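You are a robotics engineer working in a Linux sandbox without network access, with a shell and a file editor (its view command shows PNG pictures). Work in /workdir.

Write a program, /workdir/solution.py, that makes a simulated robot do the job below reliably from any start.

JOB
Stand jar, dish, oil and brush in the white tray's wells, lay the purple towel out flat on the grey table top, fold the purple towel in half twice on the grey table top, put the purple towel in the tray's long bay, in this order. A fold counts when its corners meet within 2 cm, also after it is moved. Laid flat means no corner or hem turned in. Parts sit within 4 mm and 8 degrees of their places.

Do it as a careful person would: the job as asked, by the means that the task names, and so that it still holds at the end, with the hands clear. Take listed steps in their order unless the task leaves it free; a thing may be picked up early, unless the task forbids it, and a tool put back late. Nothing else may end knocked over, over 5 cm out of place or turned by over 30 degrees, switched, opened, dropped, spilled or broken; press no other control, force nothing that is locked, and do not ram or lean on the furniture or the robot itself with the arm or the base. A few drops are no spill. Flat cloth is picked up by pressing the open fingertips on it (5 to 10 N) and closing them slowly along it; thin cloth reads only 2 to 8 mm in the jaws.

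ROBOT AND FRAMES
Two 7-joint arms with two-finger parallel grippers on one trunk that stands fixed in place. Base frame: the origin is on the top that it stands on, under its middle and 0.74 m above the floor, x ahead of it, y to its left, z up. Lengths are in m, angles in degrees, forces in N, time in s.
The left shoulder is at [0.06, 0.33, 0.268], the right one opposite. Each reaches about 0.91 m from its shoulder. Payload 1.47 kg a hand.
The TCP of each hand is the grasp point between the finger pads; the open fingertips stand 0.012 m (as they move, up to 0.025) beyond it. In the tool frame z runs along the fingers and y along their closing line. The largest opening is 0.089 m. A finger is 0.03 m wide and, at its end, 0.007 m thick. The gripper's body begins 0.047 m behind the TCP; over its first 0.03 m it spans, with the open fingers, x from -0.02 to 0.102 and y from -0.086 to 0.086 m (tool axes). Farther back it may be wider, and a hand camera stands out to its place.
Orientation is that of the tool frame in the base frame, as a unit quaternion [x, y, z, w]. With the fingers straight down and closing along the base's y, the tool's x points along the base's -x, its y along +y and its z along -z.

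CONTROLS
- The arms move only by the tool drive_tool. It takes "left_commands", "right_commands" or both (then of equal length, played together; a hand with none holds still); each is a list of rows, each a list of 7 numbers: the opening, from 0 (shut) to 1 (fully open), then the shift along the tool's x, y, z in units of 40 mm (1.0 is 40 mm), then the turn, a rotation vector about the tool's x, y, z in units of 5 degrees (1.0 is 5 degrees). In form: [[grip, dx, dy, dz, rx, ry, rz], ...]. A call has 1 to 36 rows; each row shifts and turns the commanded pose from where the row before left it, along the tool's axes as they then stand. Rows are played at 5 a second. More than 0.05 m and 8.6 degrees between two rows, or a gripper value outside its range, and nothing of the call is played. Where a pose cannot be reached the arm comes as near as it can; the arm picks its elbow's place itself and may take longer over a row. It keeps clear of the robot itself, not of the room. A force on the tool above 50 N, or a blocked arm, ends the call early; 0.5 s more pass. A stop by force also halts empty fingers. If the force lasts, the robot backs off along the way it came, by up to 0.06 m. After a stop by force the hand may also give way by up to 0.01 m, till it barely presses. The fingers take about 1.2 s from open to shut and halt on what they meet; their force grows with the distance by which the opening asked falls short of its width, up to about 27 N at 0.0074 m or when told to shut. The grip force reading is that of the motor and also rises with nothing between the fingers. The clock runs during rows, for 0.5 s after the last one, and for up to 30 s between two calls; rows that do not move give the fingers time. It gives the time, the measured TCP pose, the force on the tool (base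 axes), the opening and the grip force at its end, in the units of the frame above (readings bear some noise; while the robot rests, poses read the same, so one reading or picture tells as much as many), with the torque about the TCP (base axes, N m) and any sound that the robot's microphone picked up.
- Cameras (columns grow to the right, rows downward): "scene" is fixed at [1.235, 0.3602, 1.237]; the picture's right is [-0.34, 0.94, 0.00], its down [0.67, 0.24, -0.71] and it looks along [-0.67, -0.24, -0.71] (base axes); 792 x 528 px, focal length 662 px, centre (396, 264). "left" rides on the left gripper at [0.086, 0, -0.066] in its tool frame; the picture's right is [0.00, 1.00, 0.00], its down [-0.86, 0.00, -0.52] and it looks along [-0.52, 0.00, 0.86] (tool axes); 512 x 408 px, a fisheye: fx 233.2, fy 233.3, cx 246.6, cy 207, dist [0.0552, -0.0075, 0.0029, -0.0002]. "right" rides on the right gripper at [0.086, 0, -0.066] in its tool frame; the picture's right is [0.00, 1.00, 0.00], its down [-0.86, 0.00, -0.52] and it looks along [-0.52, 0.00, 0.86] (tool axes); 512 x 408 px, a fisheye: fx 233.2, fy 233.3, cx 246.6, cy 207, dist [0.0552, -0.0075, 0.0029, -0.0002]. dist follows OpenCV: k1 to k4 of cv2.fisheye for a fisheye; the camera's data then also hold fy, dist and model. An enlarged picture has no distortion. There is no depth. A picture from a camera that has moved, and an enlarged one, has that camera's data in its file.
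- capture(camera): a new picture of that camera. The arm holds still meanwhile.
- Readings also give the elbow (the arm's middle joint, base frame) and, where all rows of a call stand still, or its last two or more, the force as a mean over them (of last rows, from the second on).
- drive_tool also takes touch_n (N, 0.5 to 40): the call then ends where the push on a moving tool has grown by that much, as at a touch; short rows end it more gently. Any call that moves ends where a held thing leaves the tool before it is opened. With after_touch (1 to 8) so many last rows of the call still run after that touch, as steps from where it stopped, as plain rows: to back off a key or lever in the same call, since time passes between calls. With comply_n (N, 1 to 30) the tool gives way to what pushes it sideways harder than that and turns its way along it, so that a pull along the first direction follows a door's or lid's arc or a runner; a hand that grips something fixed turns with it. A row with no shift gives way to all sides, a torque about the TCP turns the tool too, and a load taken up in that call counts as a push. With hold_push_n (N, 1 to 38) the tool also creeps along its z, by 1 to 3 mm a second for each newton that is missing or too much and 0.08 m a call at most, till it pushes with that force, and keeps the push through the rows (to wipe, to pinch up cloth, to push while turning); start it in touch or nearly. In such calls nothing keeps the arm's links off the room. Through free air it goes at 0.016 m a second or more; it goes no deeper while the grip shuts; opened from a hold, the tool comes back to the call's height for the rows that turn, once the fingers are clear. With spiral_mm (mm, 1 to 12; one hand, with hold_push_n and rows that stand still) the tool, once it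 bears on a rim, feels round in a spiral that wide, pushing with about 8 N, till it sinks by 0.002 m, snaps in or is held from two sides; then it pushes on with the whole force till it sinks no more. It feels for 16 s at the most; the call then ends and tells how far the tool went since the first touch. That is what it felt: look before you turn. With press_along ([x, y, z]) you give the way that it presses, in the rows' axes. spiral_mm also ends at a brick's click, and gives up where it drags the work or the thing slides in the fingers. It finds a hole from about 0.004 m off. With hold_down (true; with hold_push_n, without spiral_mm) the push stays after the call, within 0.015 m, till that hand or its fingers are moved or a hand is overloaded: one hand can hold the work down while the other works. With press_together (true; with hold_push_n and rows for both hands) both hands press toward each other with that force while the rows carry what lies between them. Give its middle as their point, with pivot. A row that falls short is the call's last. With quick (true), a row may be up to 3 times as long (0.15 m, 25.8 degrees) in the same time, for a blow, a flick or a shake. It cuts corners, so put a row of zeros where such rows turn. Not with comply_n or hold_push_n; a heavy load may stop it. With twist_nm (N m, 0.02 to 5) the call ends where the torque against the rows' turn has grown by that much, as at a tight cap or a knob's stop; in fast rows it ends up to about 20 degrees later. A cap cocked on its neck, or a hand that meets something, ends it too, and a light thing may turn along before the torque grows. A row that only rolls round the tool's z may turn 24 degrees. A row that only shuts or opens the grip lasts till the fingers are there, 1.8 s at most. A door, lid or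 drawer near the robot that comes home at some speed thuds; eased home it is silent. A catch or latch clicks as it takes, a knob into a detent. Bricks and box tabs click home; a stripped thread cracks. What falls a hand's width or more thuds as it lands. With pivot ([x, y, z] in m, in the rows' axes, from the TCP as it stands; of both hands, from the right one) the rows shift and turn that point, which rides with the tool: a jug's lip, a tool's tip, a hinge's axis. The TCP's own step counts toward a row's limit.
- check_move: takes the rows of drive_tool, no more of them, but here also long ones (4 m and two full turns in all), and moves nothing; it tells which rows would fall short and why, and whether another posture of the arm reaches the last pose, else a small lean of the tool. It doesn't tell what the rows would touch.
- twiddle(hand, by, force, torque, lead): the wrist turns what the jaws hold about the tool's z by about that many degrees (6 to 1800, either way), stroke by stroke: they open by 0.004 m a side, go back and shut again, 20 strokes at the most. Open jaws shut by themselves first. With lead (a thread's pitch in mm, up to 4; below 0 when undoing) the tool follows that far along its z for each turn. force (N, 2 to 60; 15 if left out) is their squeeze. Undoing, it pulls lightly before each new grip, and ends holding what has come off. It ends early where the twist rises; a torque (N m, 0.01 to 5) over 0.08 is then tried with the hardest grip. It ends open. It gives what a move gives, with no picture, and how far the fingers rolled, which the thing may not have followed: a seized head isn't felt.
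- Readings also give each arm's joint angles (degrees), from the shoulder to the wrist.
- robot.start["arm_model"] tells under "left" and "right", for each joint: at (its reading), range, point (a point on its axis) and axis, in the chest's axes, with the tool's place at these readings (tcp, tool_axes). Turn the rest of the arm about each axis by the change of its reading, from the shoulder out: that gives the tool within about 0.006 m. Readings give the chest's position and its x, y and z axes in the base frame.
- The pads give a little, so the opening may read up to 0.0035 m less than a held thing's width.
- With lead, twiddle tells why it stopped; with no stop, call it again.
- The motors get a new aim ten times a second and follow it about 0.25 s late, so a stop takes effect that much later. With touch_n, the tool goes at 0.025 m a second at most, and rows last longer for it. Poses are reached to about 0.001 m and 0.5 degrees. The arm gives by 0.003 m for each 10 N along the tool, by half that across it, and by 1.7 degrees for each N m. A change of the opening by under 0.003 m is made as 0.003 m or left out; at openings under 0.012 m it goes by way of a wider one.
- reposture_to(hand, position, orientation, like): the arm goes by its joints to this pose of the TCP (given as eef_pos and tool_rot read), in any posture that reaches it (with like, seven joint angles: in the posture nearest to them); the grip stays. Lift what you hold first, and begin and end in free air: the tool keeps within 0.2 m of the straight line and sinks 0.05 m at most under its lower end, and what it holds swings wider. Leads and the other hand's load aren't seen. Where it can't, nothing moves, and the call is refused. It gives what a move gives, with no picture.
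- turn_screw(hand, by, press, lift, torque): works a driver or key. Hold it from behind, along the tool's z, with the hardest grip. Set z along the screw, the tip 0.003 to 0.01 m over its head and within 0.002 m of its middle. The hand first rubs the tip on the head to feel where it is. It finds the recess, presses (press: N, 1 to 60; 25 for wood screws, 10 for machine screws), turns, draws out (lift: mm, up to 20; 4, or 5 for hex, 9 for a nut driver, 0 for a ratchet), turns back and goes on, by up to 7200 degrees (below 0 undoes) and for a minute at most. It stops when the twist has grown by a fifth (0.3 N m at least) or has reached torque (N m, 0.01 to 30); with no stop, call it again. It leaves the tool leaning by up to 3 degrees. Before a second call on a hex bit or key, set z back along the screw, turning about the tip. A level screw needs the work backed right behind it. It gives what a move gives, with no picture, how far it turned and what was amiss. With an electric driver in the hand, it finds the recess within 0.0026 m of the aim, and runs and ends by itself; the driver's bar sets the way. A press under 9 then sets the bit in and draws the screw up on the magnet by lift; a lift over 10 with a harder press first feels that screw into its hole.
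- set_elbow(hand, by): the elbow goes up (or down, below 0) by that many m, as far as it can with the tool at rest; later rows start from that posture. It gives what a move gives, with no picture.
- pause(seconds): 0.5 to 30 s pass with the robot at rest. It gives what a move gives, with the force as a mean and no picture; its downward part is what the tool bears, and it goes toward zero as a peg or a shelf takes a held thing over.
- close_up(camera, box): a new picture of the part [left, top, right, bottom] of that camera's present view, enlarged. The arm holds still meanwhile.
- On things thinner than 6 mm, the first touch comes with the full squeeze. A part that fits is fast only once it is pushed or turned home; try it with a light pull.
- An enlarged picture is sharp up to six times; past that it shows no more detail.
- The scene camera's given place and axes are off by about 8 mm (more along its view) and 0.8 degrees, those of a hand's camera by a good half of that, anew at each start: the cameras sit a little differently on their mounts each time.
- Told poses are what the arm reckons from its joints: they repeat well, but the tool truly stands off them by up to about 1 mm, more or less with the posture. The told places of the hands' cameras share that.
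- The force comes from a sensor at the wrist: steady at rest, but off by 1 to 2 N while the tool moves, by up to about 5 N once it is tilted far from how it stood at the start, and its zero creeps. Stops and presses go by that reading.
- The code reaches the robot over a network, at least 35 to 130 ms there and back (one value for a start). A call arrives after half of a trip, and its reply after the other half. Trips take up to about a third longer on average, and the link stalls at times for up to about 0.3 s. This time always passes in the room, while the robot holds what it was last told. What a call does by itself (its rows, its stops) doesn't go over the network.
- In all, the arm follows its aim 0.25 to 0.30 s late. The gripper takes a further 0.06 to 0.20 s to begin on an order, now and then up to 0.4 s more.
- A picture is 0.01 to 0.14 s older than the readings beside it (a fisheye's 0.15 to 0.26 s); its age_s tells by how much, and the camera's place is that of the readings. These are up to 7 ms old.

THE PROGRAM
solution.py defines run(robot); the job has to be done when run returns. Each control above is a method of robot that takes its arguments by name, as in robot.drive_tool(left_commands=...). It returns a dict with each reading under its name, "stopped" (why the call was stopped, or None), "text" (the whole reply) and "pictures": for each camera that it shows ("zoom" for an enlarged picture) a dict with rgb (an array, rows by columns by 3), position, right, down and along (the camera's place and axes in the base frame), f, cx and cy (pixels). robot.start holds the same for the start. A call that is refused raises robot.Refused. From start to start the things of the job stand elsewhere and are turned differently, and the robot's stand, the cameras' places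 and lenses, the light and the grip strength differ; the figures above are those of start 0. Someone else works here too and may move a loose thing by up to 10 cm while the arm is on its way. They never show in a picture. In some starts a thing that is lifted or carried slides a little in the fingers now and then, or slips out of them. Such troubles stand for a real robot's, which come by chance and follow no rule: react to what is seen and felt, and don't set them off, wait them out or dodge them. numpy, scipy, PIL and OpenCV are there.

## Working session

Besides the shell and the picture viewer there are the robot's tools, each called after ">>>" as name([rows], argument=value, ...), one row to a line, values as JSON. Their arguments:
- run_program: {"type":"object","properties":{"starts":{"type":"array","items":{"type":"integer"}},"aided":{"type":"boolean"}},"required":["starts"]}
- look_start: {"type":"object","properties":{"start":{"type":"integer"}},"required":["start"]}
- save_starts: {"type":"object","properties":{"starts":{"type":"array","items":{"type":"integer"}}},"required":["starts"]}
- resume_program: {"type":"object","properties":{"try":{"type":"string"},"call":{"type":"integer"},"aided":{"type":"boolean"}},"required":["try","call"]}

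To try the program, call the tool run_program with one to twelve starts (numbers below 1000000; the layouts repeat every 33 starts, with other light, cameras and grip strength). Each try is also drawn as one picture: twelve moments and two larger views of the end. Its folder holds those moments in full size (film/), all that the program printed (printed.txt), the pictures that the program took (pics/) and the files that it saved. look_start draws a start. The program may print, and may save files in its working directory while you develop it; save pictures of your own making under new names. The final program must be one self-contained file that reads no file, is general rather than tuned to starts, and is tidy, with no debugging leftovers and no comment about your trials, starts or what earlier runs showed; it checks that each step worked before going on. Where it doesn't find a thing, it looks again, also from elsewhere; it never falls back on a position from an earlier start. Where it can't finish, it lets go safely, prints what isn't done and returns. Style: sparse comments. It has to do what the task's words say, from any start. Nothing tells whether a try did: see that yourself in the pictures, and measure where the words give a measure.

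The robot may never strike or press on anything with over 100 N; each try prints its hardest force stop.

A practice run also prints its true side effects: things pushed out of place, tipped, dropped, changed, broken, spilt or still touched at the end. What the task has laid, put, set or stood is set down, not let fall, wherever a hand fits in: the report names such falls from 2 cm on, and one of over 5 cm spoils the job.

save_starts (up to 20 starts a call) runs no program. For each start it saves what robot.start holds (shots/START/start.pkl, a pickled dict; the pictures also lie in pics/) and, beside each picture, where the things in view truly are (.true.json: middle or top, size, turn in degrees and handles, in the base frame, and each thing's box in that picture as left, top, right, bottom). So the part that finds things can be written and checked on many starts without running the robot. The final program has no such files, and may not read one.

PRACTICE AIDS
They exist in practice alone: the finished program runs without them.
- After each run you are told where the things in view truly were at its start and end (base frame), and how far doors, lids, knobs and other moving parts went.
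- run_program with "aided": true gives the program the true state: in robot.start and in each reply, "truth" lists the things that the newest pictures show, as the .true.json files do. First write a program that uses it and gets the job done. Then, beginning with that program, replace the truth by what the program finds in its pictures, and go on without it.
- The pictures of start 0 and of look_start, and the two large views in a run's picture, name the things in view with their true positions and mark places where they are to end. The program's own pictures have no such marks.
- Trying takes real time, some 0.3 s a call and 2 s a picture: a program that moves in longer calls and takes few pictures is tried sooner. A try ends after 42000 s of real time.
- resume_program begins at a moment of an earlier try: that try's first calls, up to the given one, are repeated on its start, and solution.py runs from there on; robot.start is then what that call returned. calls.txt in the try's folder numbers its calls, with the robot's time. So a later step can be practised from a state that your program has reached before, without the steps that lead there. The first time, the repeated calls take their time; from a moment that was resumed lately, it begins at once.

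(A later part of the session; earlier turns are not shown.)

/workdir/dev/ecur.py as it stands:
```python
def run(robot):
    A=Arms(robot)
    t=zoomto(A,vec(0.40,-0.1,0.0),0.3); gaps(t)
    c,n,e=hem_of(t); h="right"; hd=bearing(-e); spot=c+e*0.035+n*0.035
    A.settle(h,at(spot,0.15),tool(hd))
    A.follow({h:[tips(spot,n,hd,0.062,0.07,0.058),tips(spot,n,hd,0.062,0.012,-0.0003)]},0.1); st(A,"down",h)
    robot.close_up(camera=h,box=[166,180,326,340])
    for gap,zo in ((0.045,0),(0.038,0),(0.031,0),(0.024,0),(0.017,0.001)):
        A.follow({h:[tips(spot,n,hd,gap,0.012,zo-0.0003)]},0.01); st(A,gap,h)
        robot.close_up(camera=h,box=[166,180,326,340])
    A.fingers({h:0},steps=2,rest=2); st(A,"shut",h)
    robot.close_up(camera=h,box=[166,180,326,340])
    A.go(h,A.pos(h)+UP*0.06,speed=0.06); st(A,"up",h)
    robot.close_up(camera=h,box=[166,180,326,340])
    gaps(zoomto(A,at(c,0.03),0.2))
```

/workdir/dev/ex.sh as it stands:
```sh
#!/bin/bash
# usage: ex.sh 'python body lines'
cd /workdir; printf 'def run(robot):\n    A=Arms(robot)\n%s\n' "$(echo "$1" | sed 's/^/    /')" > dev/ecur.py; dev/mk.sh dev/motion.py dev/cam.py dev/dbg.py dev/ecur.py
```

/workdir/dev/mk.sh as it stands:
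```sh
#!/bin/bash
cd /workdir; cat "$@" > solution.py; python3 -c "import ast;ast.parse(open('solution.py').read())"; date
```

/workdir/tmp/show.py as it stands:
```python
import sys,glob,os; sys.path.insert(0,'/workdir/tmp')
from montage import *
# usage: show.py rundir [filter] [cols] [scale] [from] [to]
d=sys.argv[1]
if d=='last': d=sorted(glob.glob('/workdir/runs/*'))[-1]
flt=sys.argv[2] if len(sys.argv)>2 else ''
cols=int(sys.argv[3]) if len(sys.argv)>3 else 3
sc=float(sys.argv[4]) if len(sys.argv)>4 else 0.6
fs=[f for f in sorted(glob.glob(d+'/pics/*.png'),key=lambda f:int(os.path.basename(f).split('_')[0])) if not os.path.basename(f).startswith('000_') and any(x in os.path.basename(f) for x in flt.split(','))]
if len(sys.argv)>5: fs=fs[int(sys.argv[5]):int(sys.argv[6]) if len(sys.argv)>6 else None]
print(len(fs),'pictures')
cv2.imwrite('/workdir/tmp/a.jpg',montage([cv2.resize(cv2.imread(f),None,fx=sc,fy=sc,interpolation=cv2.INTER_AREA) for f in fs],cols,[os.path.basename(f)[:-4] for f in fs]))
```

View /workdir/tmp/a.jpg

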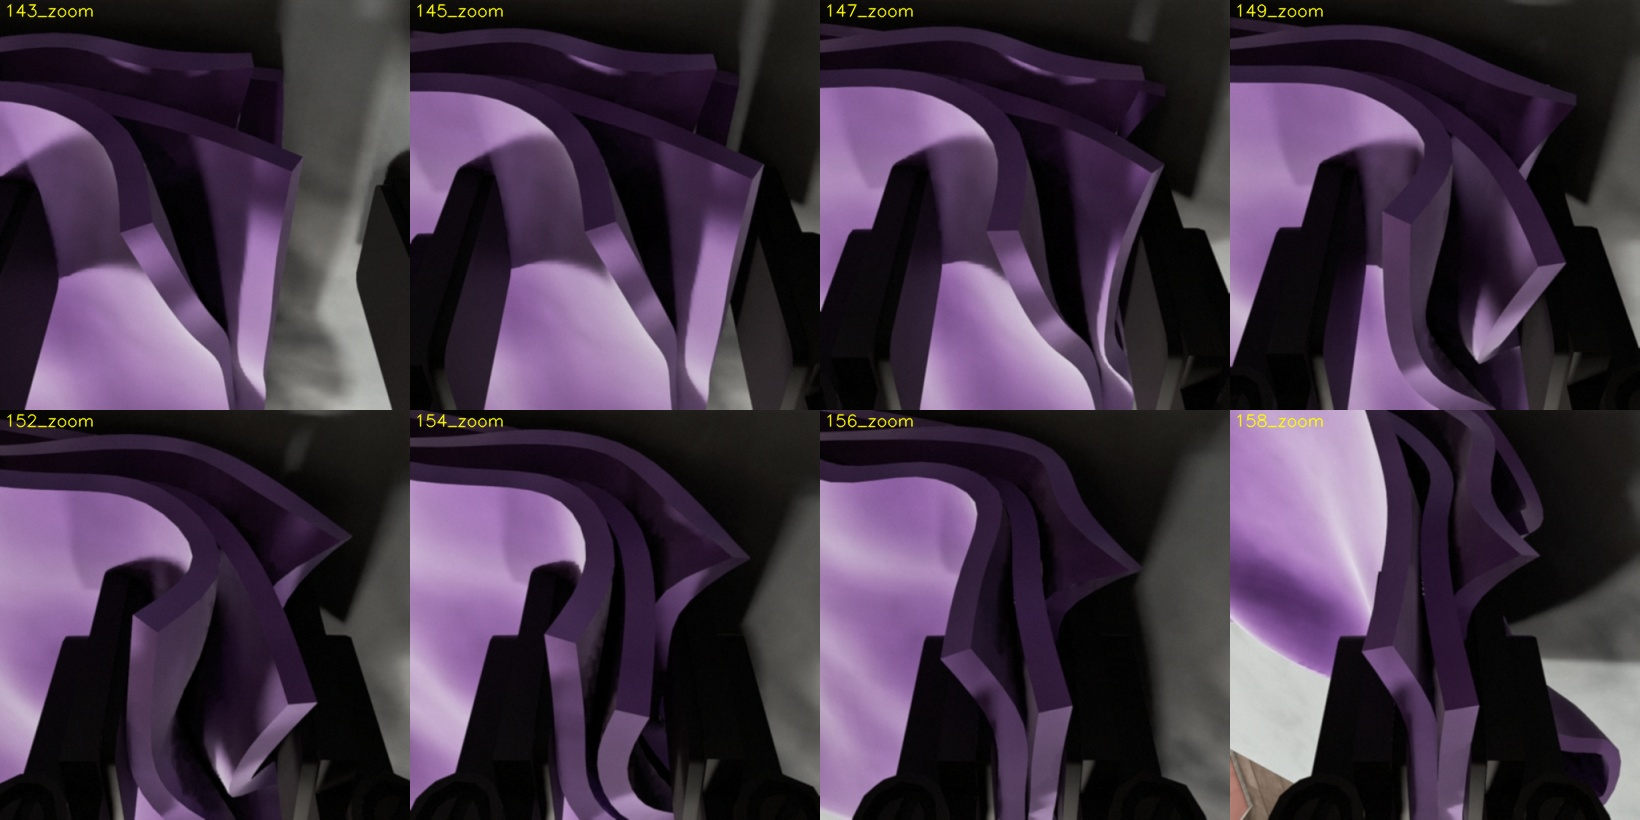

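```bash
cd /workdir && tail -3 runs/026_start0/calls.txt; dev/ex.sh 'h="right"; A.opening[h]=0
n=vec(0,-1); hd=split(A.rot(h))[0]; p=A.pos(h)[:2]
A.follow({h:[tipat(p+n*0.06,0.16,tool(hd,10,-90)),tipat(p+n*0.1,0.23,tool(hd))]},0.1); st(A,"up",h)
gaps(zoomto(A,at(p+n*0.1,0.12),0.3))
q=vec(0.44,-0.16)
A.follow({h:[tipat(q,0.23,tool(hd)),tipat(q,0.175,tool(hd,5,-90)),tipat(q-n*0.06,0.13,tool(hd,20,-90)),tipat(q-n*0.13,0.06,tool(hd,30,-90)),tipat(q-n*0.15,0.014,tool(hd,30,-90))]},0.1); st(A,"laid",h)
gaps(zoomto(A,at(q-n*0.08,0.02),0.3))
spot=q-n*0.147
A.opening[h]=A.width(h)
A.follow({h:[tips(spot,n,hd,g,0.014,0.001) for g in (0.02,0.03,0.04,0.05,0.06)]},0.02); A.fingers({h:A.opening[h]},rest=2)
A.go(h,A.pos(h)+UP*0.1)
t=zoomto(A,at(q-n*0.08,0.02),0.3); gaps(t)
c,n,e=hem_of(t); R=tool(hd,20,-90)
for s in (0.03,0.075):
    c,n,e=hem_of(t); p=c+e*s
    A.follow({h:[tipat(p+n*0.06,0.06,R)+(0.0,),tipat(p+n*0.055,0.022,R),tipat(p+n*0.0,0.019,R),tipat(p,0.1,R)]},0.06)
    t=zoomto(A,at(q-n*0.08,0.02),0.3); gaps(t)'
```

```text
119 212.5 s drive_tool
120 212.7 s close_up
121 212.8 s close_up
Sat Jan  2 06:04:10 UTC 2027
```

>>> resume_program(try="026_start0", call=121, aided=true)

```text
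start 0: the program ran to its end; ended at 238 s after 12 calls; force stops 0; side effects: none; picture: runs/027_start0/film.png
truly, at the start (base frame, m): manicure tray middle [0.312, 0.238, 0.009], turned -98.0 degrees; hand cream jar middle [0.237, -0.255, 0.024], turned 22.0 degrees; dappen dish middle [0.228, -0.388, 0.02], turned -107.0 degrees; cuticle oil bottle middle [0.316, -0.495, 0.044], turned 0.0 degrees; dust brush middle [0.199, -0.51, 0.013], turned -85.0 degrees; purple towel middle [0.48, -0.365, 0.022], its own corners [[0.4, -0.291, 0.027], [0.607, -0.33, 0.004], [0.48, -0.478, 0.003], [0.477, -0.289, 0.007]], 27% lying open; grey table top top [0.225, -0.05, 0.0], turned 90.0 degrees; tray's long bay top [0.276, 0.243, 0.004], turned -98.0 degrees
truly, at the end (base frame, m): manicure tray middle [0.312, 0.238, 0.009], turned -98.0 degrees; hand cream jar middle [0.237, -0.255, 0.024], turned 22.0 degrees; dappen dish middle [0.228, -0.388, 0.02], turned -107.0 degrees; cuticle oil bottle middle [0.316, -0.495, 0.044], turned 0.0 degrees; dust brush middle [0.199, -0.51, 0.013], turned -85.0 degrees; purple towel middle [0.481, -0.013, 0.016], its own corners [[0.444, 0.09, 0.003], [0.387, 0.02, 0.003], [0.451, 0.096, 0.019], [0.458, 0.1, 0.008]], 27% lying open; grey table top top [0.225, -0.05, 0.0], turned 90.0 degrees; tray's long bay top [0.276, 0.243, 0.004], turned -98.0 degrees; care board middle [0.279, -0.385, 0.003], turned 93.0 degrees
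up t 215.7 None ('right', [0.3423, -0.077, 0.2551], 'F', [-0.4, 0.0, -0.6], 'w', 0.0083, 'j', [35.9, -18.4, 5.3, 131.0, 1.9, 67.4, -139.0])
 TOWEL [0.362, -0.079, 0.151] top 0.269 open 0.1
  corners mm [[306, -65, 252], [311, -62, 231], [311, -85, 264], [317, -74, 269]] spread 23
laid t 221.1 None ('right', [0.4401, 0.0031, 0.0363], 'F', [0.6, 1.0, 2.6], 'w', 0.0083, 'j', [47.0, 38.9, 3.1, 94.7, -22.2, 71.7, -117.7])
 TOWEL [0.459, -0.079, 0.017] top 0.049 open 0.26
  corners mm [[403, 11, 28], [361, -68, 3], [408, 2, 49], [414, 13, 46]] spread 97
 TOWEL [0.459, -0.079, 0.016] top 0.045 open 0.27
  corners mm [[403, 17, 3], [360, -67, 3], [408, 24, 21], [414, 31, 9]] spread 112
 TOWEL [0.467, -0.051, 0.016] top 0.047 open 0.27
  corners mm [[431, 53, 3], [375, -15, 3], [438, 59, 19], [445, 63, 8]] spread 105
 TOWEL [0.481, -0.013, 0.016] top 0.048 open 0.27
  corners mm [[444, 90, 3], [387, 20, 3], [451, 96, 19], [458, 100, 8]] spread 107
```

```bash
cd /workdir && python3 tmp/show.py last '' 3 0.5 -5; dev/ex.sh 't=zoomto(A,vec(0.40,-0.3,0.0),0.3); gaps(t)
A.go("right",vec(0.35,-0.55,0.25),tool(-30))
h="left"; c,n=crease_of(t); hd=bearing(perp(n))
A.settle(h,at(c,0.15),tool(hd))
scoop(A,{h:dict(spot=c+n*0.036,n=n,hd=hd,w=0.06,we=0.014,t=0.015,lmax=20)},push=6)
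gaps(zoomto(A,at(c,0.04),0.3))
A.follow({h:[tipat(c+n*0.028,0.03,tool(hd,15,-90)),tipat(c+n*0.02,0.06,tool(hd,8,-90))]},0.06)
gaps(zoomto(A,at(c,0.04),0.3))
for y in (-0.05,0.1,0.22,0.27,0.32):
    A.follow({h:[tipat(vec(0.33,y),0.06,tool(0,8,-90))]},0.08); st(A,"drag",h)
    gaps(zoomto(A,vec(0.33,y-0.08,0.03),0.3))'
```

```text
5 pictures
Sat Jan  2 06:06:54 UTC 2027
```

View /workdir/tmp/a.jpg

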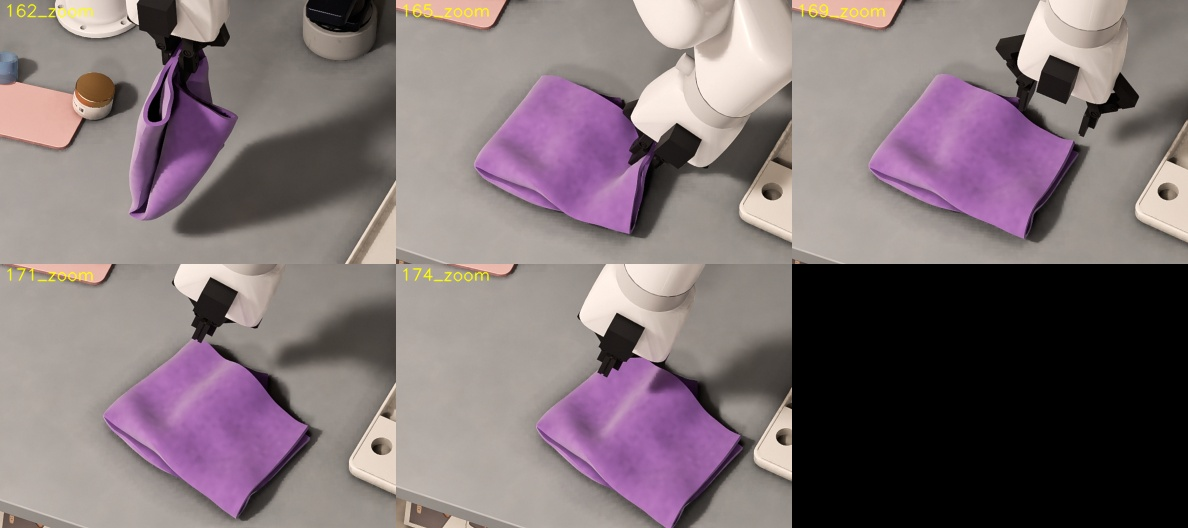

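>>> resume_program(try="018_start0", call=90, aided=true)

```text
start 0: the program ran to its end; ended at 207 s after 18 calls; force stops 0; side effects: client towel is still touched; picture: runs/028_start0/film.png
truly, at the start (base frame, m): manicure tray middle [0.312, 0.238, 0.009], turned -98.0 degrees; hand cream jar middle [0.237, -0.255, 0.024], turned 22.0 degrees; dappen dish middle [0.228, -0.388, 0.02], turned -107.0 degrees; cuticle oil bottle middle [0.316, -0.495, 0.044], turned 0.0 degrees; dust brush middle [0.199, -0.51, 0.013], turned -85.0 degrees; purple towel middle [0.48, -0.365, 0.022], its own corners [[0.4, -0.291, 0.027], [0.607, -0.33, 0.004], [0.48, -0.478, 0.003], [0.477, -0.289, 0.007]], 27% lying open; grey table top top [0.225, -0.05, 0.0], turned 90.0 degrees; tray's long bay top [0.276, 0.243, 0.004], turned -98.0 degrees
truly, at the end (base frame, m): manicure tray middle [0.312, 0.238, 0.009], turned -98.0 degrees; hand cream jar middle [0.237, -0.255, 0.024], turned 22.0 degrees; dappen dish middle [0.228, -0.388, 0.02], turned -107.0 degrees; cuticle oil bottle middle [0.316, -0.495, 0.044], turned 0.0 degrees; dust brush middle [0.199, -0.51, 0.013], turned -85.0 degrees; purple towel middle [0.328, 0.261, 0.031], its own corners [[0.253, 0.175, 0.02], [0.254, 0.188, 0.027], [0.261, 0.166, 0.007], [0.261, 0.167, 0.014]], 23% lying open; grey table top top [0.225, -0.05, 0.0], turned 90.0 degrees; tray's long bay top [0.276, 0.243, 0.004], turned -98.0 degrees; care board middle [0.279, -0.385, 0.003], turned 93.0 degrees
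 TOWEL [0.387, -0.304, 0.013] top 0.042 open 0.28
  corners mm [[326, -409, 16], [330, -397, 23], [335, -412, 3], [332, -413, 10]] spread 16
down t 190.0 None ('left', [0.3784, -0.2099, 0.0305], 'F', [0.0, 0.6, 0.4], 'w', 0.06, 'j', [54.3, 37.9, 4.5, 101.9, 7.0, 28.5, 57.6])
closed t 193.3 None ('left', [0.3798, -0.2298, 0.0342], 'F', [-0.1, 1.0, 6.4], 'w', 0.0133, 'j', [51.1, 38.7, 8.9, 103.5, 10.3, 20.2, 53.4])
 TOWEL [0.387, -0.307, 0.013] top 0.048 open 0.26
  corners mm [[326, -409, 16], [330, -397, 23], [335, -412, 3], [332, -413, 10]] spread 16
 TOWEL [0.387, -0.284, 0.026] top 0.086 open 0.23
  corners mm [[328, -384, 16], [331, -370, 23], [336, -387, 3], [334, -389, 10]] spread 19
drag t 198.3 None ('left', [0.3295, -0.0469, 0.0858], 'F', [0.3, -0.3, -0.3], 'w', 0.0109, 'j', [48.5, 8.3, 4.6, 134.9, 8.4, 30.9, 46.2])
 TOWEL [0.338, -0.107, 0.029] top 0.092 open 0.23
  corners mm [[282, -209, 16], [283, -194, 23], [293, -212, 3], [290, -213, 10]] spread 21
drag t 201.1 None ('left', [0.3297, 0.1038, 0.0847], 'F', [0.1, 0.3, -0.3], 'w', 0.0109, 'j', [39.7, -10.0, -1.7, 156.2, 11.8, 29.2, 28.1])
 TOWEL [0.333, 0.043, 0.028] top 0.091 open 0.23
  corners mm [[267, -52, 16], [270, -37, 23], [277, -56, 3], [274, -57, 10]] spread 20
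drag t 203.6 None ('left', [0.3306, 0.2228, 0.0845], 'F', [0.5, -0.3, -0.3], 'w', 0.0109, 'j', [30.6, -22.2, -14.4, 166.0, 4.0, 33.1, 13.6])
 TOWEL [0.331, 0.157, 0.035] top 0.091 open 0.25
  corners mm [[259, 67, 15], [262, 81, 21], [269, 61, 3], [266, 61, 9]] spread 21
drag t 205.2 None ('left', [0.3306, 0.2738, 0.0845], 'F', [0.0, -0.1, -0.1], 'w', 0.0109, 'j', [24.2, -25.0, -19.6, 167.2, -0.1, 36.0, 6.3])
 TOWEL [0.329, 0.216, 0.033] top 0.091 open 0.22
  corners mm [[254, 139, 43], [256, 149, 43], [262, 124, 22], [262, 129, 37]] spread 26
drag t 206.8 None ('left', [0.3294, 0.3231, 0.0848], 'F', [0.3, -0.1, -0.5], 'w', 0.0109, 'j', [17.6, -26.6, -24.1, 167.3, -4.8, 37.9, -0.4])
 TOWEL [0.328, 0.262, 0.031] top 0.091 open 0.23
  corners mm [[253, 175, 20], [254, 188, 27], [261, 166, 7], [261, 167, 14]] spread 23
```

```bash
cd /workdir; ls; ls dev tmp runs; cat dev/motion.py dev/cam.py
```

```text
dev
pics
runs
shots
solution.py
start0
tmp
dev:
cam.py
dbg.py
e1.py
e10.py
e11.py
e12.py
e13.py
e14.py
e15.py
e16.py
e17.py
e18.py
e2.py
e3.py
e4.py
e5.py
e6.py
e7.py
e8.py
e9.py
ecur.py
ex.sh
lib0.py
mk.sh
motion.py

runs:
003_start0
004_start0
005_start0
006_start0
007_start0
008_start0
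009_start0
010_start0
011_start0
012_start0
013_start0
014_start0
015_start0
016_start0
017_start0
018_start0
019_start0
020_start0
021_start0
022_start0
023_start0
024_start0
025_start0
026_start0
027_start0
028_start0

tmp:
a.jpg
m0.jpg
m1.jpg
m2.jpg
montage.py
show.py
space.py
import numpy as np
import cv2
from scipy import ndimage
from scipy.optimize import least_squares
from scipy.spatial.transform import Rotation

HANDS = ("left", "right")
SHOULDER = {"left": np.array([0.06, 0.33]), "right": np.array([0.06, -0.33])}
FULL_OPEN = 0.0887
UP = np.array([0.0, 0.0, 1.0])


class Failed(Exception):
    pass


# ---------------------------------------------------------------- geometry

def vec(*a):
    return np.array(a, float)


def unit(v):
    return np.asarray(v, float) / (np.linalg.norm(v) + 1e-12)


def at(xy, z):
    return vec(xy[0], xy[1], z)


def bearing(v):
    return float(np.degrees(np.arctan2(v[1], v[0])))


def way(deg):
    return vec(np.cos(np.radians(deg)), np.sin(np.radians(deg)))


def wrap(deg):
    return (deg + 180.0) % 360.0 - 180.0


def perp(v):
    return vec(-v[1], v[0])


def turn(rotvec):
    return Rotation.from_rotvec(rotvec).as_matrix()


def tool(heading, lean=0.0, toward=0.0):
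    """Fingers down with the camera side at `heading`, then the tips swung by `lean` to `toward`."""
    c, s = way(heading)
    upright = np.array([[c, s, 0], [s, -c, 0], [0, 0, -1.0]])
    return turn(np.radians(lean) * at(-perp(way(toward)), 0)) @ upright


def split(R):
    """The heading and the swing (a level rotation vector) that make up a tool orientation."""
    axis = np.cross(-UP, R[:, 2])
    swing = unit(axis) * np.arctan2(np.linalg.norm(axis), -R[2, 2])
    return bearing((turn(-swing) @ R)[:, 0]), swing


def tip_reach(width):
    """How far the fingertips stand beyond the TCP at this opening."""
    return float(np.interp(width, [0, 0.013, 0.026, 0.04, 0.062, 0.075, 0.089],
                           [0.0245, 0.0251, 0.025, 0.0241, 0.0205, 0.017, 0.0123]))


# ---------------------------------------------------------------- arms

def plain_posture(hand, p, R):
    """Joint angles near to those that reach a pose with the whole arm in one upright plane."""
    flange = p - 0.247 * R[:, 2]
    out = flange[:2] - SHOULDER[hand]
    pitch = np.arctan2(R[:2, 2] @ unit(out), -R[2, 2])
    r, z = np.linalg.norm(out) - 0.076 * np.cos(pitch), flange[2] - 0.268 - 0.076 * np.sin(pitch)
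    upper, fore = 0.2977, 0.3512
    span = np.clip(np.hypot(r, z), 0.1, 0.645)
    j2 = np.degrees(np.arctan2(r, z) - np.arccos((upper ** 2 + span ** 2 - fore ** 2) / (2 * upper * span))) - 10.2
    j4 = 202.9 - np.degrees(np.arccos((upper ** 2 + fore ** 2 - span ** 2) / (2 * upper * fore)))
    side = 1 if hand == "right" else -1
    roll = wrap(split(R)[0] - bearing(out))
    return [float(x) for x in (side * bearing(out), j2, 0, j4, 0, 180 - j2 - j4 - np.degrees(pitch), -side * roll)]


class Arms:
    def __init__(self, robot):
        self.robot = robot
        self.state = dict(robot.start)
        self.opening = {h: min(robot.start[h + "_grip_width"], FULL_OPEN) for h in HANDS}

    def call(self, name, **args):
        reply = getattr(self.robot, name)(**args)
        self.state.update({k: v for k, v in reply.items() if k != "pictures"})
        return reply

    def pos(self, hand):
        return np.array(self.state[hand + "_eef_pos"], float)

    def rot(self, hand):
        return Rotation.from_quat(self.state[hand + "_tool_rot"]).as_matrix()

    def width(self, hand):
        return self.state[hand + "_grip_width"]

    def force(self, hand):
        return np.array(self.state[hand + "_wrist_force"], float)

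    @staticmethod
    def _between(hand, a, b):
        """Poses from a to b; the heading takes the way round that the last joint allows."""
        (p0, R0), (p1, R1) = a, b
        (h0, s0), (h1, s1) = split(R0), split(R1)
        az0, az1 = (bearing(p[:2] - SHOULDER[hand]) for p in (p0, p1))
        sweep = wrap(az1 - az0) + wrap(h1 - az1) - wrap(h0 - az0)
        if abs(wrap(h1 - h0)) < 12:
            sweep = wrap(h1 - h0)
        angle = abs(sweep) + np.degrees(np.linalg.norm(s1 - s0))
        return (lambda t: (p0 + t * (p1 - p0), turn(s0 + t * (s1 - s0)) @ tool(h0 + t * sweep))), angle

    def rows(self, paths, speed, spin=7.5):
        """paths: hand -> waypoints (position, orientation[, opening]), the same number for each hand."""
        pose = {h: (self.pos(h), self.rot(h)) for h in paths}
        opening = dict(self.opening)
        rows = {h: [] for h in paths}
        for k in range(len(next(iter(paths.values())))):
            legs, n = {}, 1
            for h in paths:
                p, R = paths[h][k][:2]
                legs[h], angle = self._between(h, pose[h], (np.asarray(p, float), R))
                n = max(n, int(np.ceil(np.linalg.norm(p - pose[h][0]) / (speed / 5) - 0.05)),
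                        int(np.ceil(angle / spin)))
            for h in paths:
                first = opening[h]
                opening[h] = paths[h][k][2] if len(paths[h][k]) > 2 else first
                for i in range(1, n + 1):
                    (p0, R0), (p, R) = pose[h], legs[h](i / n)
                    grip = np.clip((first + (opening[h] - first) * i / n) / FULL_OPEN, 0, 1)
                    spun = Rotation.from_matrix(R0.T @ R).as_rotvec(degrees=True)
                    rows[h].append([float(x) for x in (grip, *(R0.T @ (p - p0) / 0.04), *(spun / 5))])
                    pose[h] = (p, R)
        return rows

    def play(self, rows, **options):
        """Plays the rows; returns why they were stopped, or None."""
        n = len(next(iter(rows.values())))
        for i in range(0, n, 36):
            reply = self.call("drive_tool", **{h + "_commands": r[i:i + 36] for h, r in rows.items()}, **options)
            for h, r in rows.items():
                self.opening[h] = r[i:i + 36][-1][0] * FULL_OPEN
            if reply["stopped"]:
                return reply["stopped"]
        return None

    def follow(self, paths, speed=0.22, **options):
        return self.play(self.rows(paths, speed), **options)

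    def go(self, hand, p, R=None, opening=None, speed=0.22, **options):
        point = (p, self.rot(hand) if R is None else R) + (() if opening is None else (opening,))
        return self.follow({hand: [point]}, speed, **options)

    def fingers(self, openings, steps=1, rest=0, **options):
        rows = {}
        for h, w in openings.items():
            ramp = list(np.linspace(self.opening[h], w, steps + 1)[1:]) + [w] * rest
            rows[h] = [[float(np.clip(x / FULL_OPEN, 0, 1))] + [0.0] * 6 for x in ramp]
        return self.play(rows, **options)

    def settle(self, hand, p, R):
        """Goes to a pose in free air by the joints, into the plain elbow-up posture."""
        quat = Rotation.from_matrix(R).as_quat()
        self.call("reposture_to", hand=hand, position=[float(x) for x in p],
                  orientation=[float(x) for x in quat], like=plain_posture(hand, p, R))


# ---------------------------------------------------------------- cameras

class View:
    """A picture with its camera; `fix` (turn, shift in the camera's axes) corrects the told mounting."""

    def __init__(self, pic, fix=np.zeros(6)):
        self.pic = pic
        self.rgb = np.asarray(pic["rgb"])
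        self.f = vec(pic["f"], pic.get("fy", pic["f"]))
        self.centre = vec(pic["cx"], pic["cy"]) - 0.5
        self.dist = np.asarray(pic["dist"], float) if pic.get("model") == "fisheye" else None
        u, _, vt = np.linalg.svd(np.array([pic["right"], pic["down"], pic["along"]], float).T)
        self.told = (u @ vt, np.array(pic["position"], float))
        self.mount(fix)

    def mount(self, fix):
        self.axes = self.told[0] @ turn(fix[:3])
        self.origin = self.told[1] + self.told[0] @ fix[3:]

    def _bend(self, t):
        return t * (1 + sum(k * t ** (2 * i + 2) for i, k in enumerate(self.dist)))

    def project(self, points):
        c = (np.asarray(points, float) - self.origin) @ self.axes
        if self.dist is None:
            flat = c[..., :2] / np.maximum(c[..., 2:], 1e-4)
        else:
            r = np.linalg.norm(c[..., :2], axis=-1, keepdims=True) + 1e-12
            flat = c[..., :2] / r * self._bend(np.minimum(np.arctan2(r, c[..., 2:]), 1.6))
        return flat * self.f + self.centre

    def rays(self, pixels):
        flat = (np.asarray(pixels, float) - self.centre) / self.f
        if self.dist is None:
            c = np.concatenate([flat, np.ones_like(flat[..., :1])], -1)
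        else:
            r = np.linalg.norm(flat, axis=-1, keepdims=True) + 1e-12
            table = np.linspace(0, 1.6, 400)
            t = np.interp(r, self._bend(table), table)
            c = np.concatenate([flat / r * np.sin(t), np.cos(t)], -1)
        return c / np.linalg.norm(c, axis=-1, keepdims=True) @ self.axes.T

    def on_plane(self, pixels, z):
        d = self.rays(pixels)
        return self.origin + d * (z - self.origin[2]) / np.minimum(d[..., 2:], -1e-3)

    def sees(self, points, margin=0):
        uv = self.project(points)
        h, w = self.rgb.shape[:2]
        ok = (uv > margin).all(-1) & (uv[..., 0] < w - 1 - margin) & (uv[..., 1] < h - 1 - margin)
        return ok if self.dist is None else ok & (np.linalg.norm(uv - self.centre, axis=-1) < 255 - margin)

    def sample(self, points, image=None):
        uv = self.project(points).astype(np.float32)
        return cv2.remap(self.rgb if image is None else image, uv[..., 0], uv[..., 1], cv2.INTER_LINEAR)


class Grid:
    """A level raster over the table: rows run along x, columns along y."""

    def __init__(self, low, high, cell):
        self.low, self.cell = vec(*low[:2]), cell
        self.shape = tuple(np.ceil((vec(*high[:2]) - self.low) / cell).astype(int))

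    def points(self, z):
        i, j = np.indices(self.shape)
        return np.dstack([self.low[0] + i * self.cell, self.low[1] + j * self.cell, np.full(self.shape, z)])

    def metres(self, cols_rows):
        return self.low + np.asarray(cols_rows, float)[..., ::-1] * self.cell

    def cells(self, xy):
        return ((np.asarray(xy)[..., :2] - self.low) / self.cell)[..., ::-1]
```

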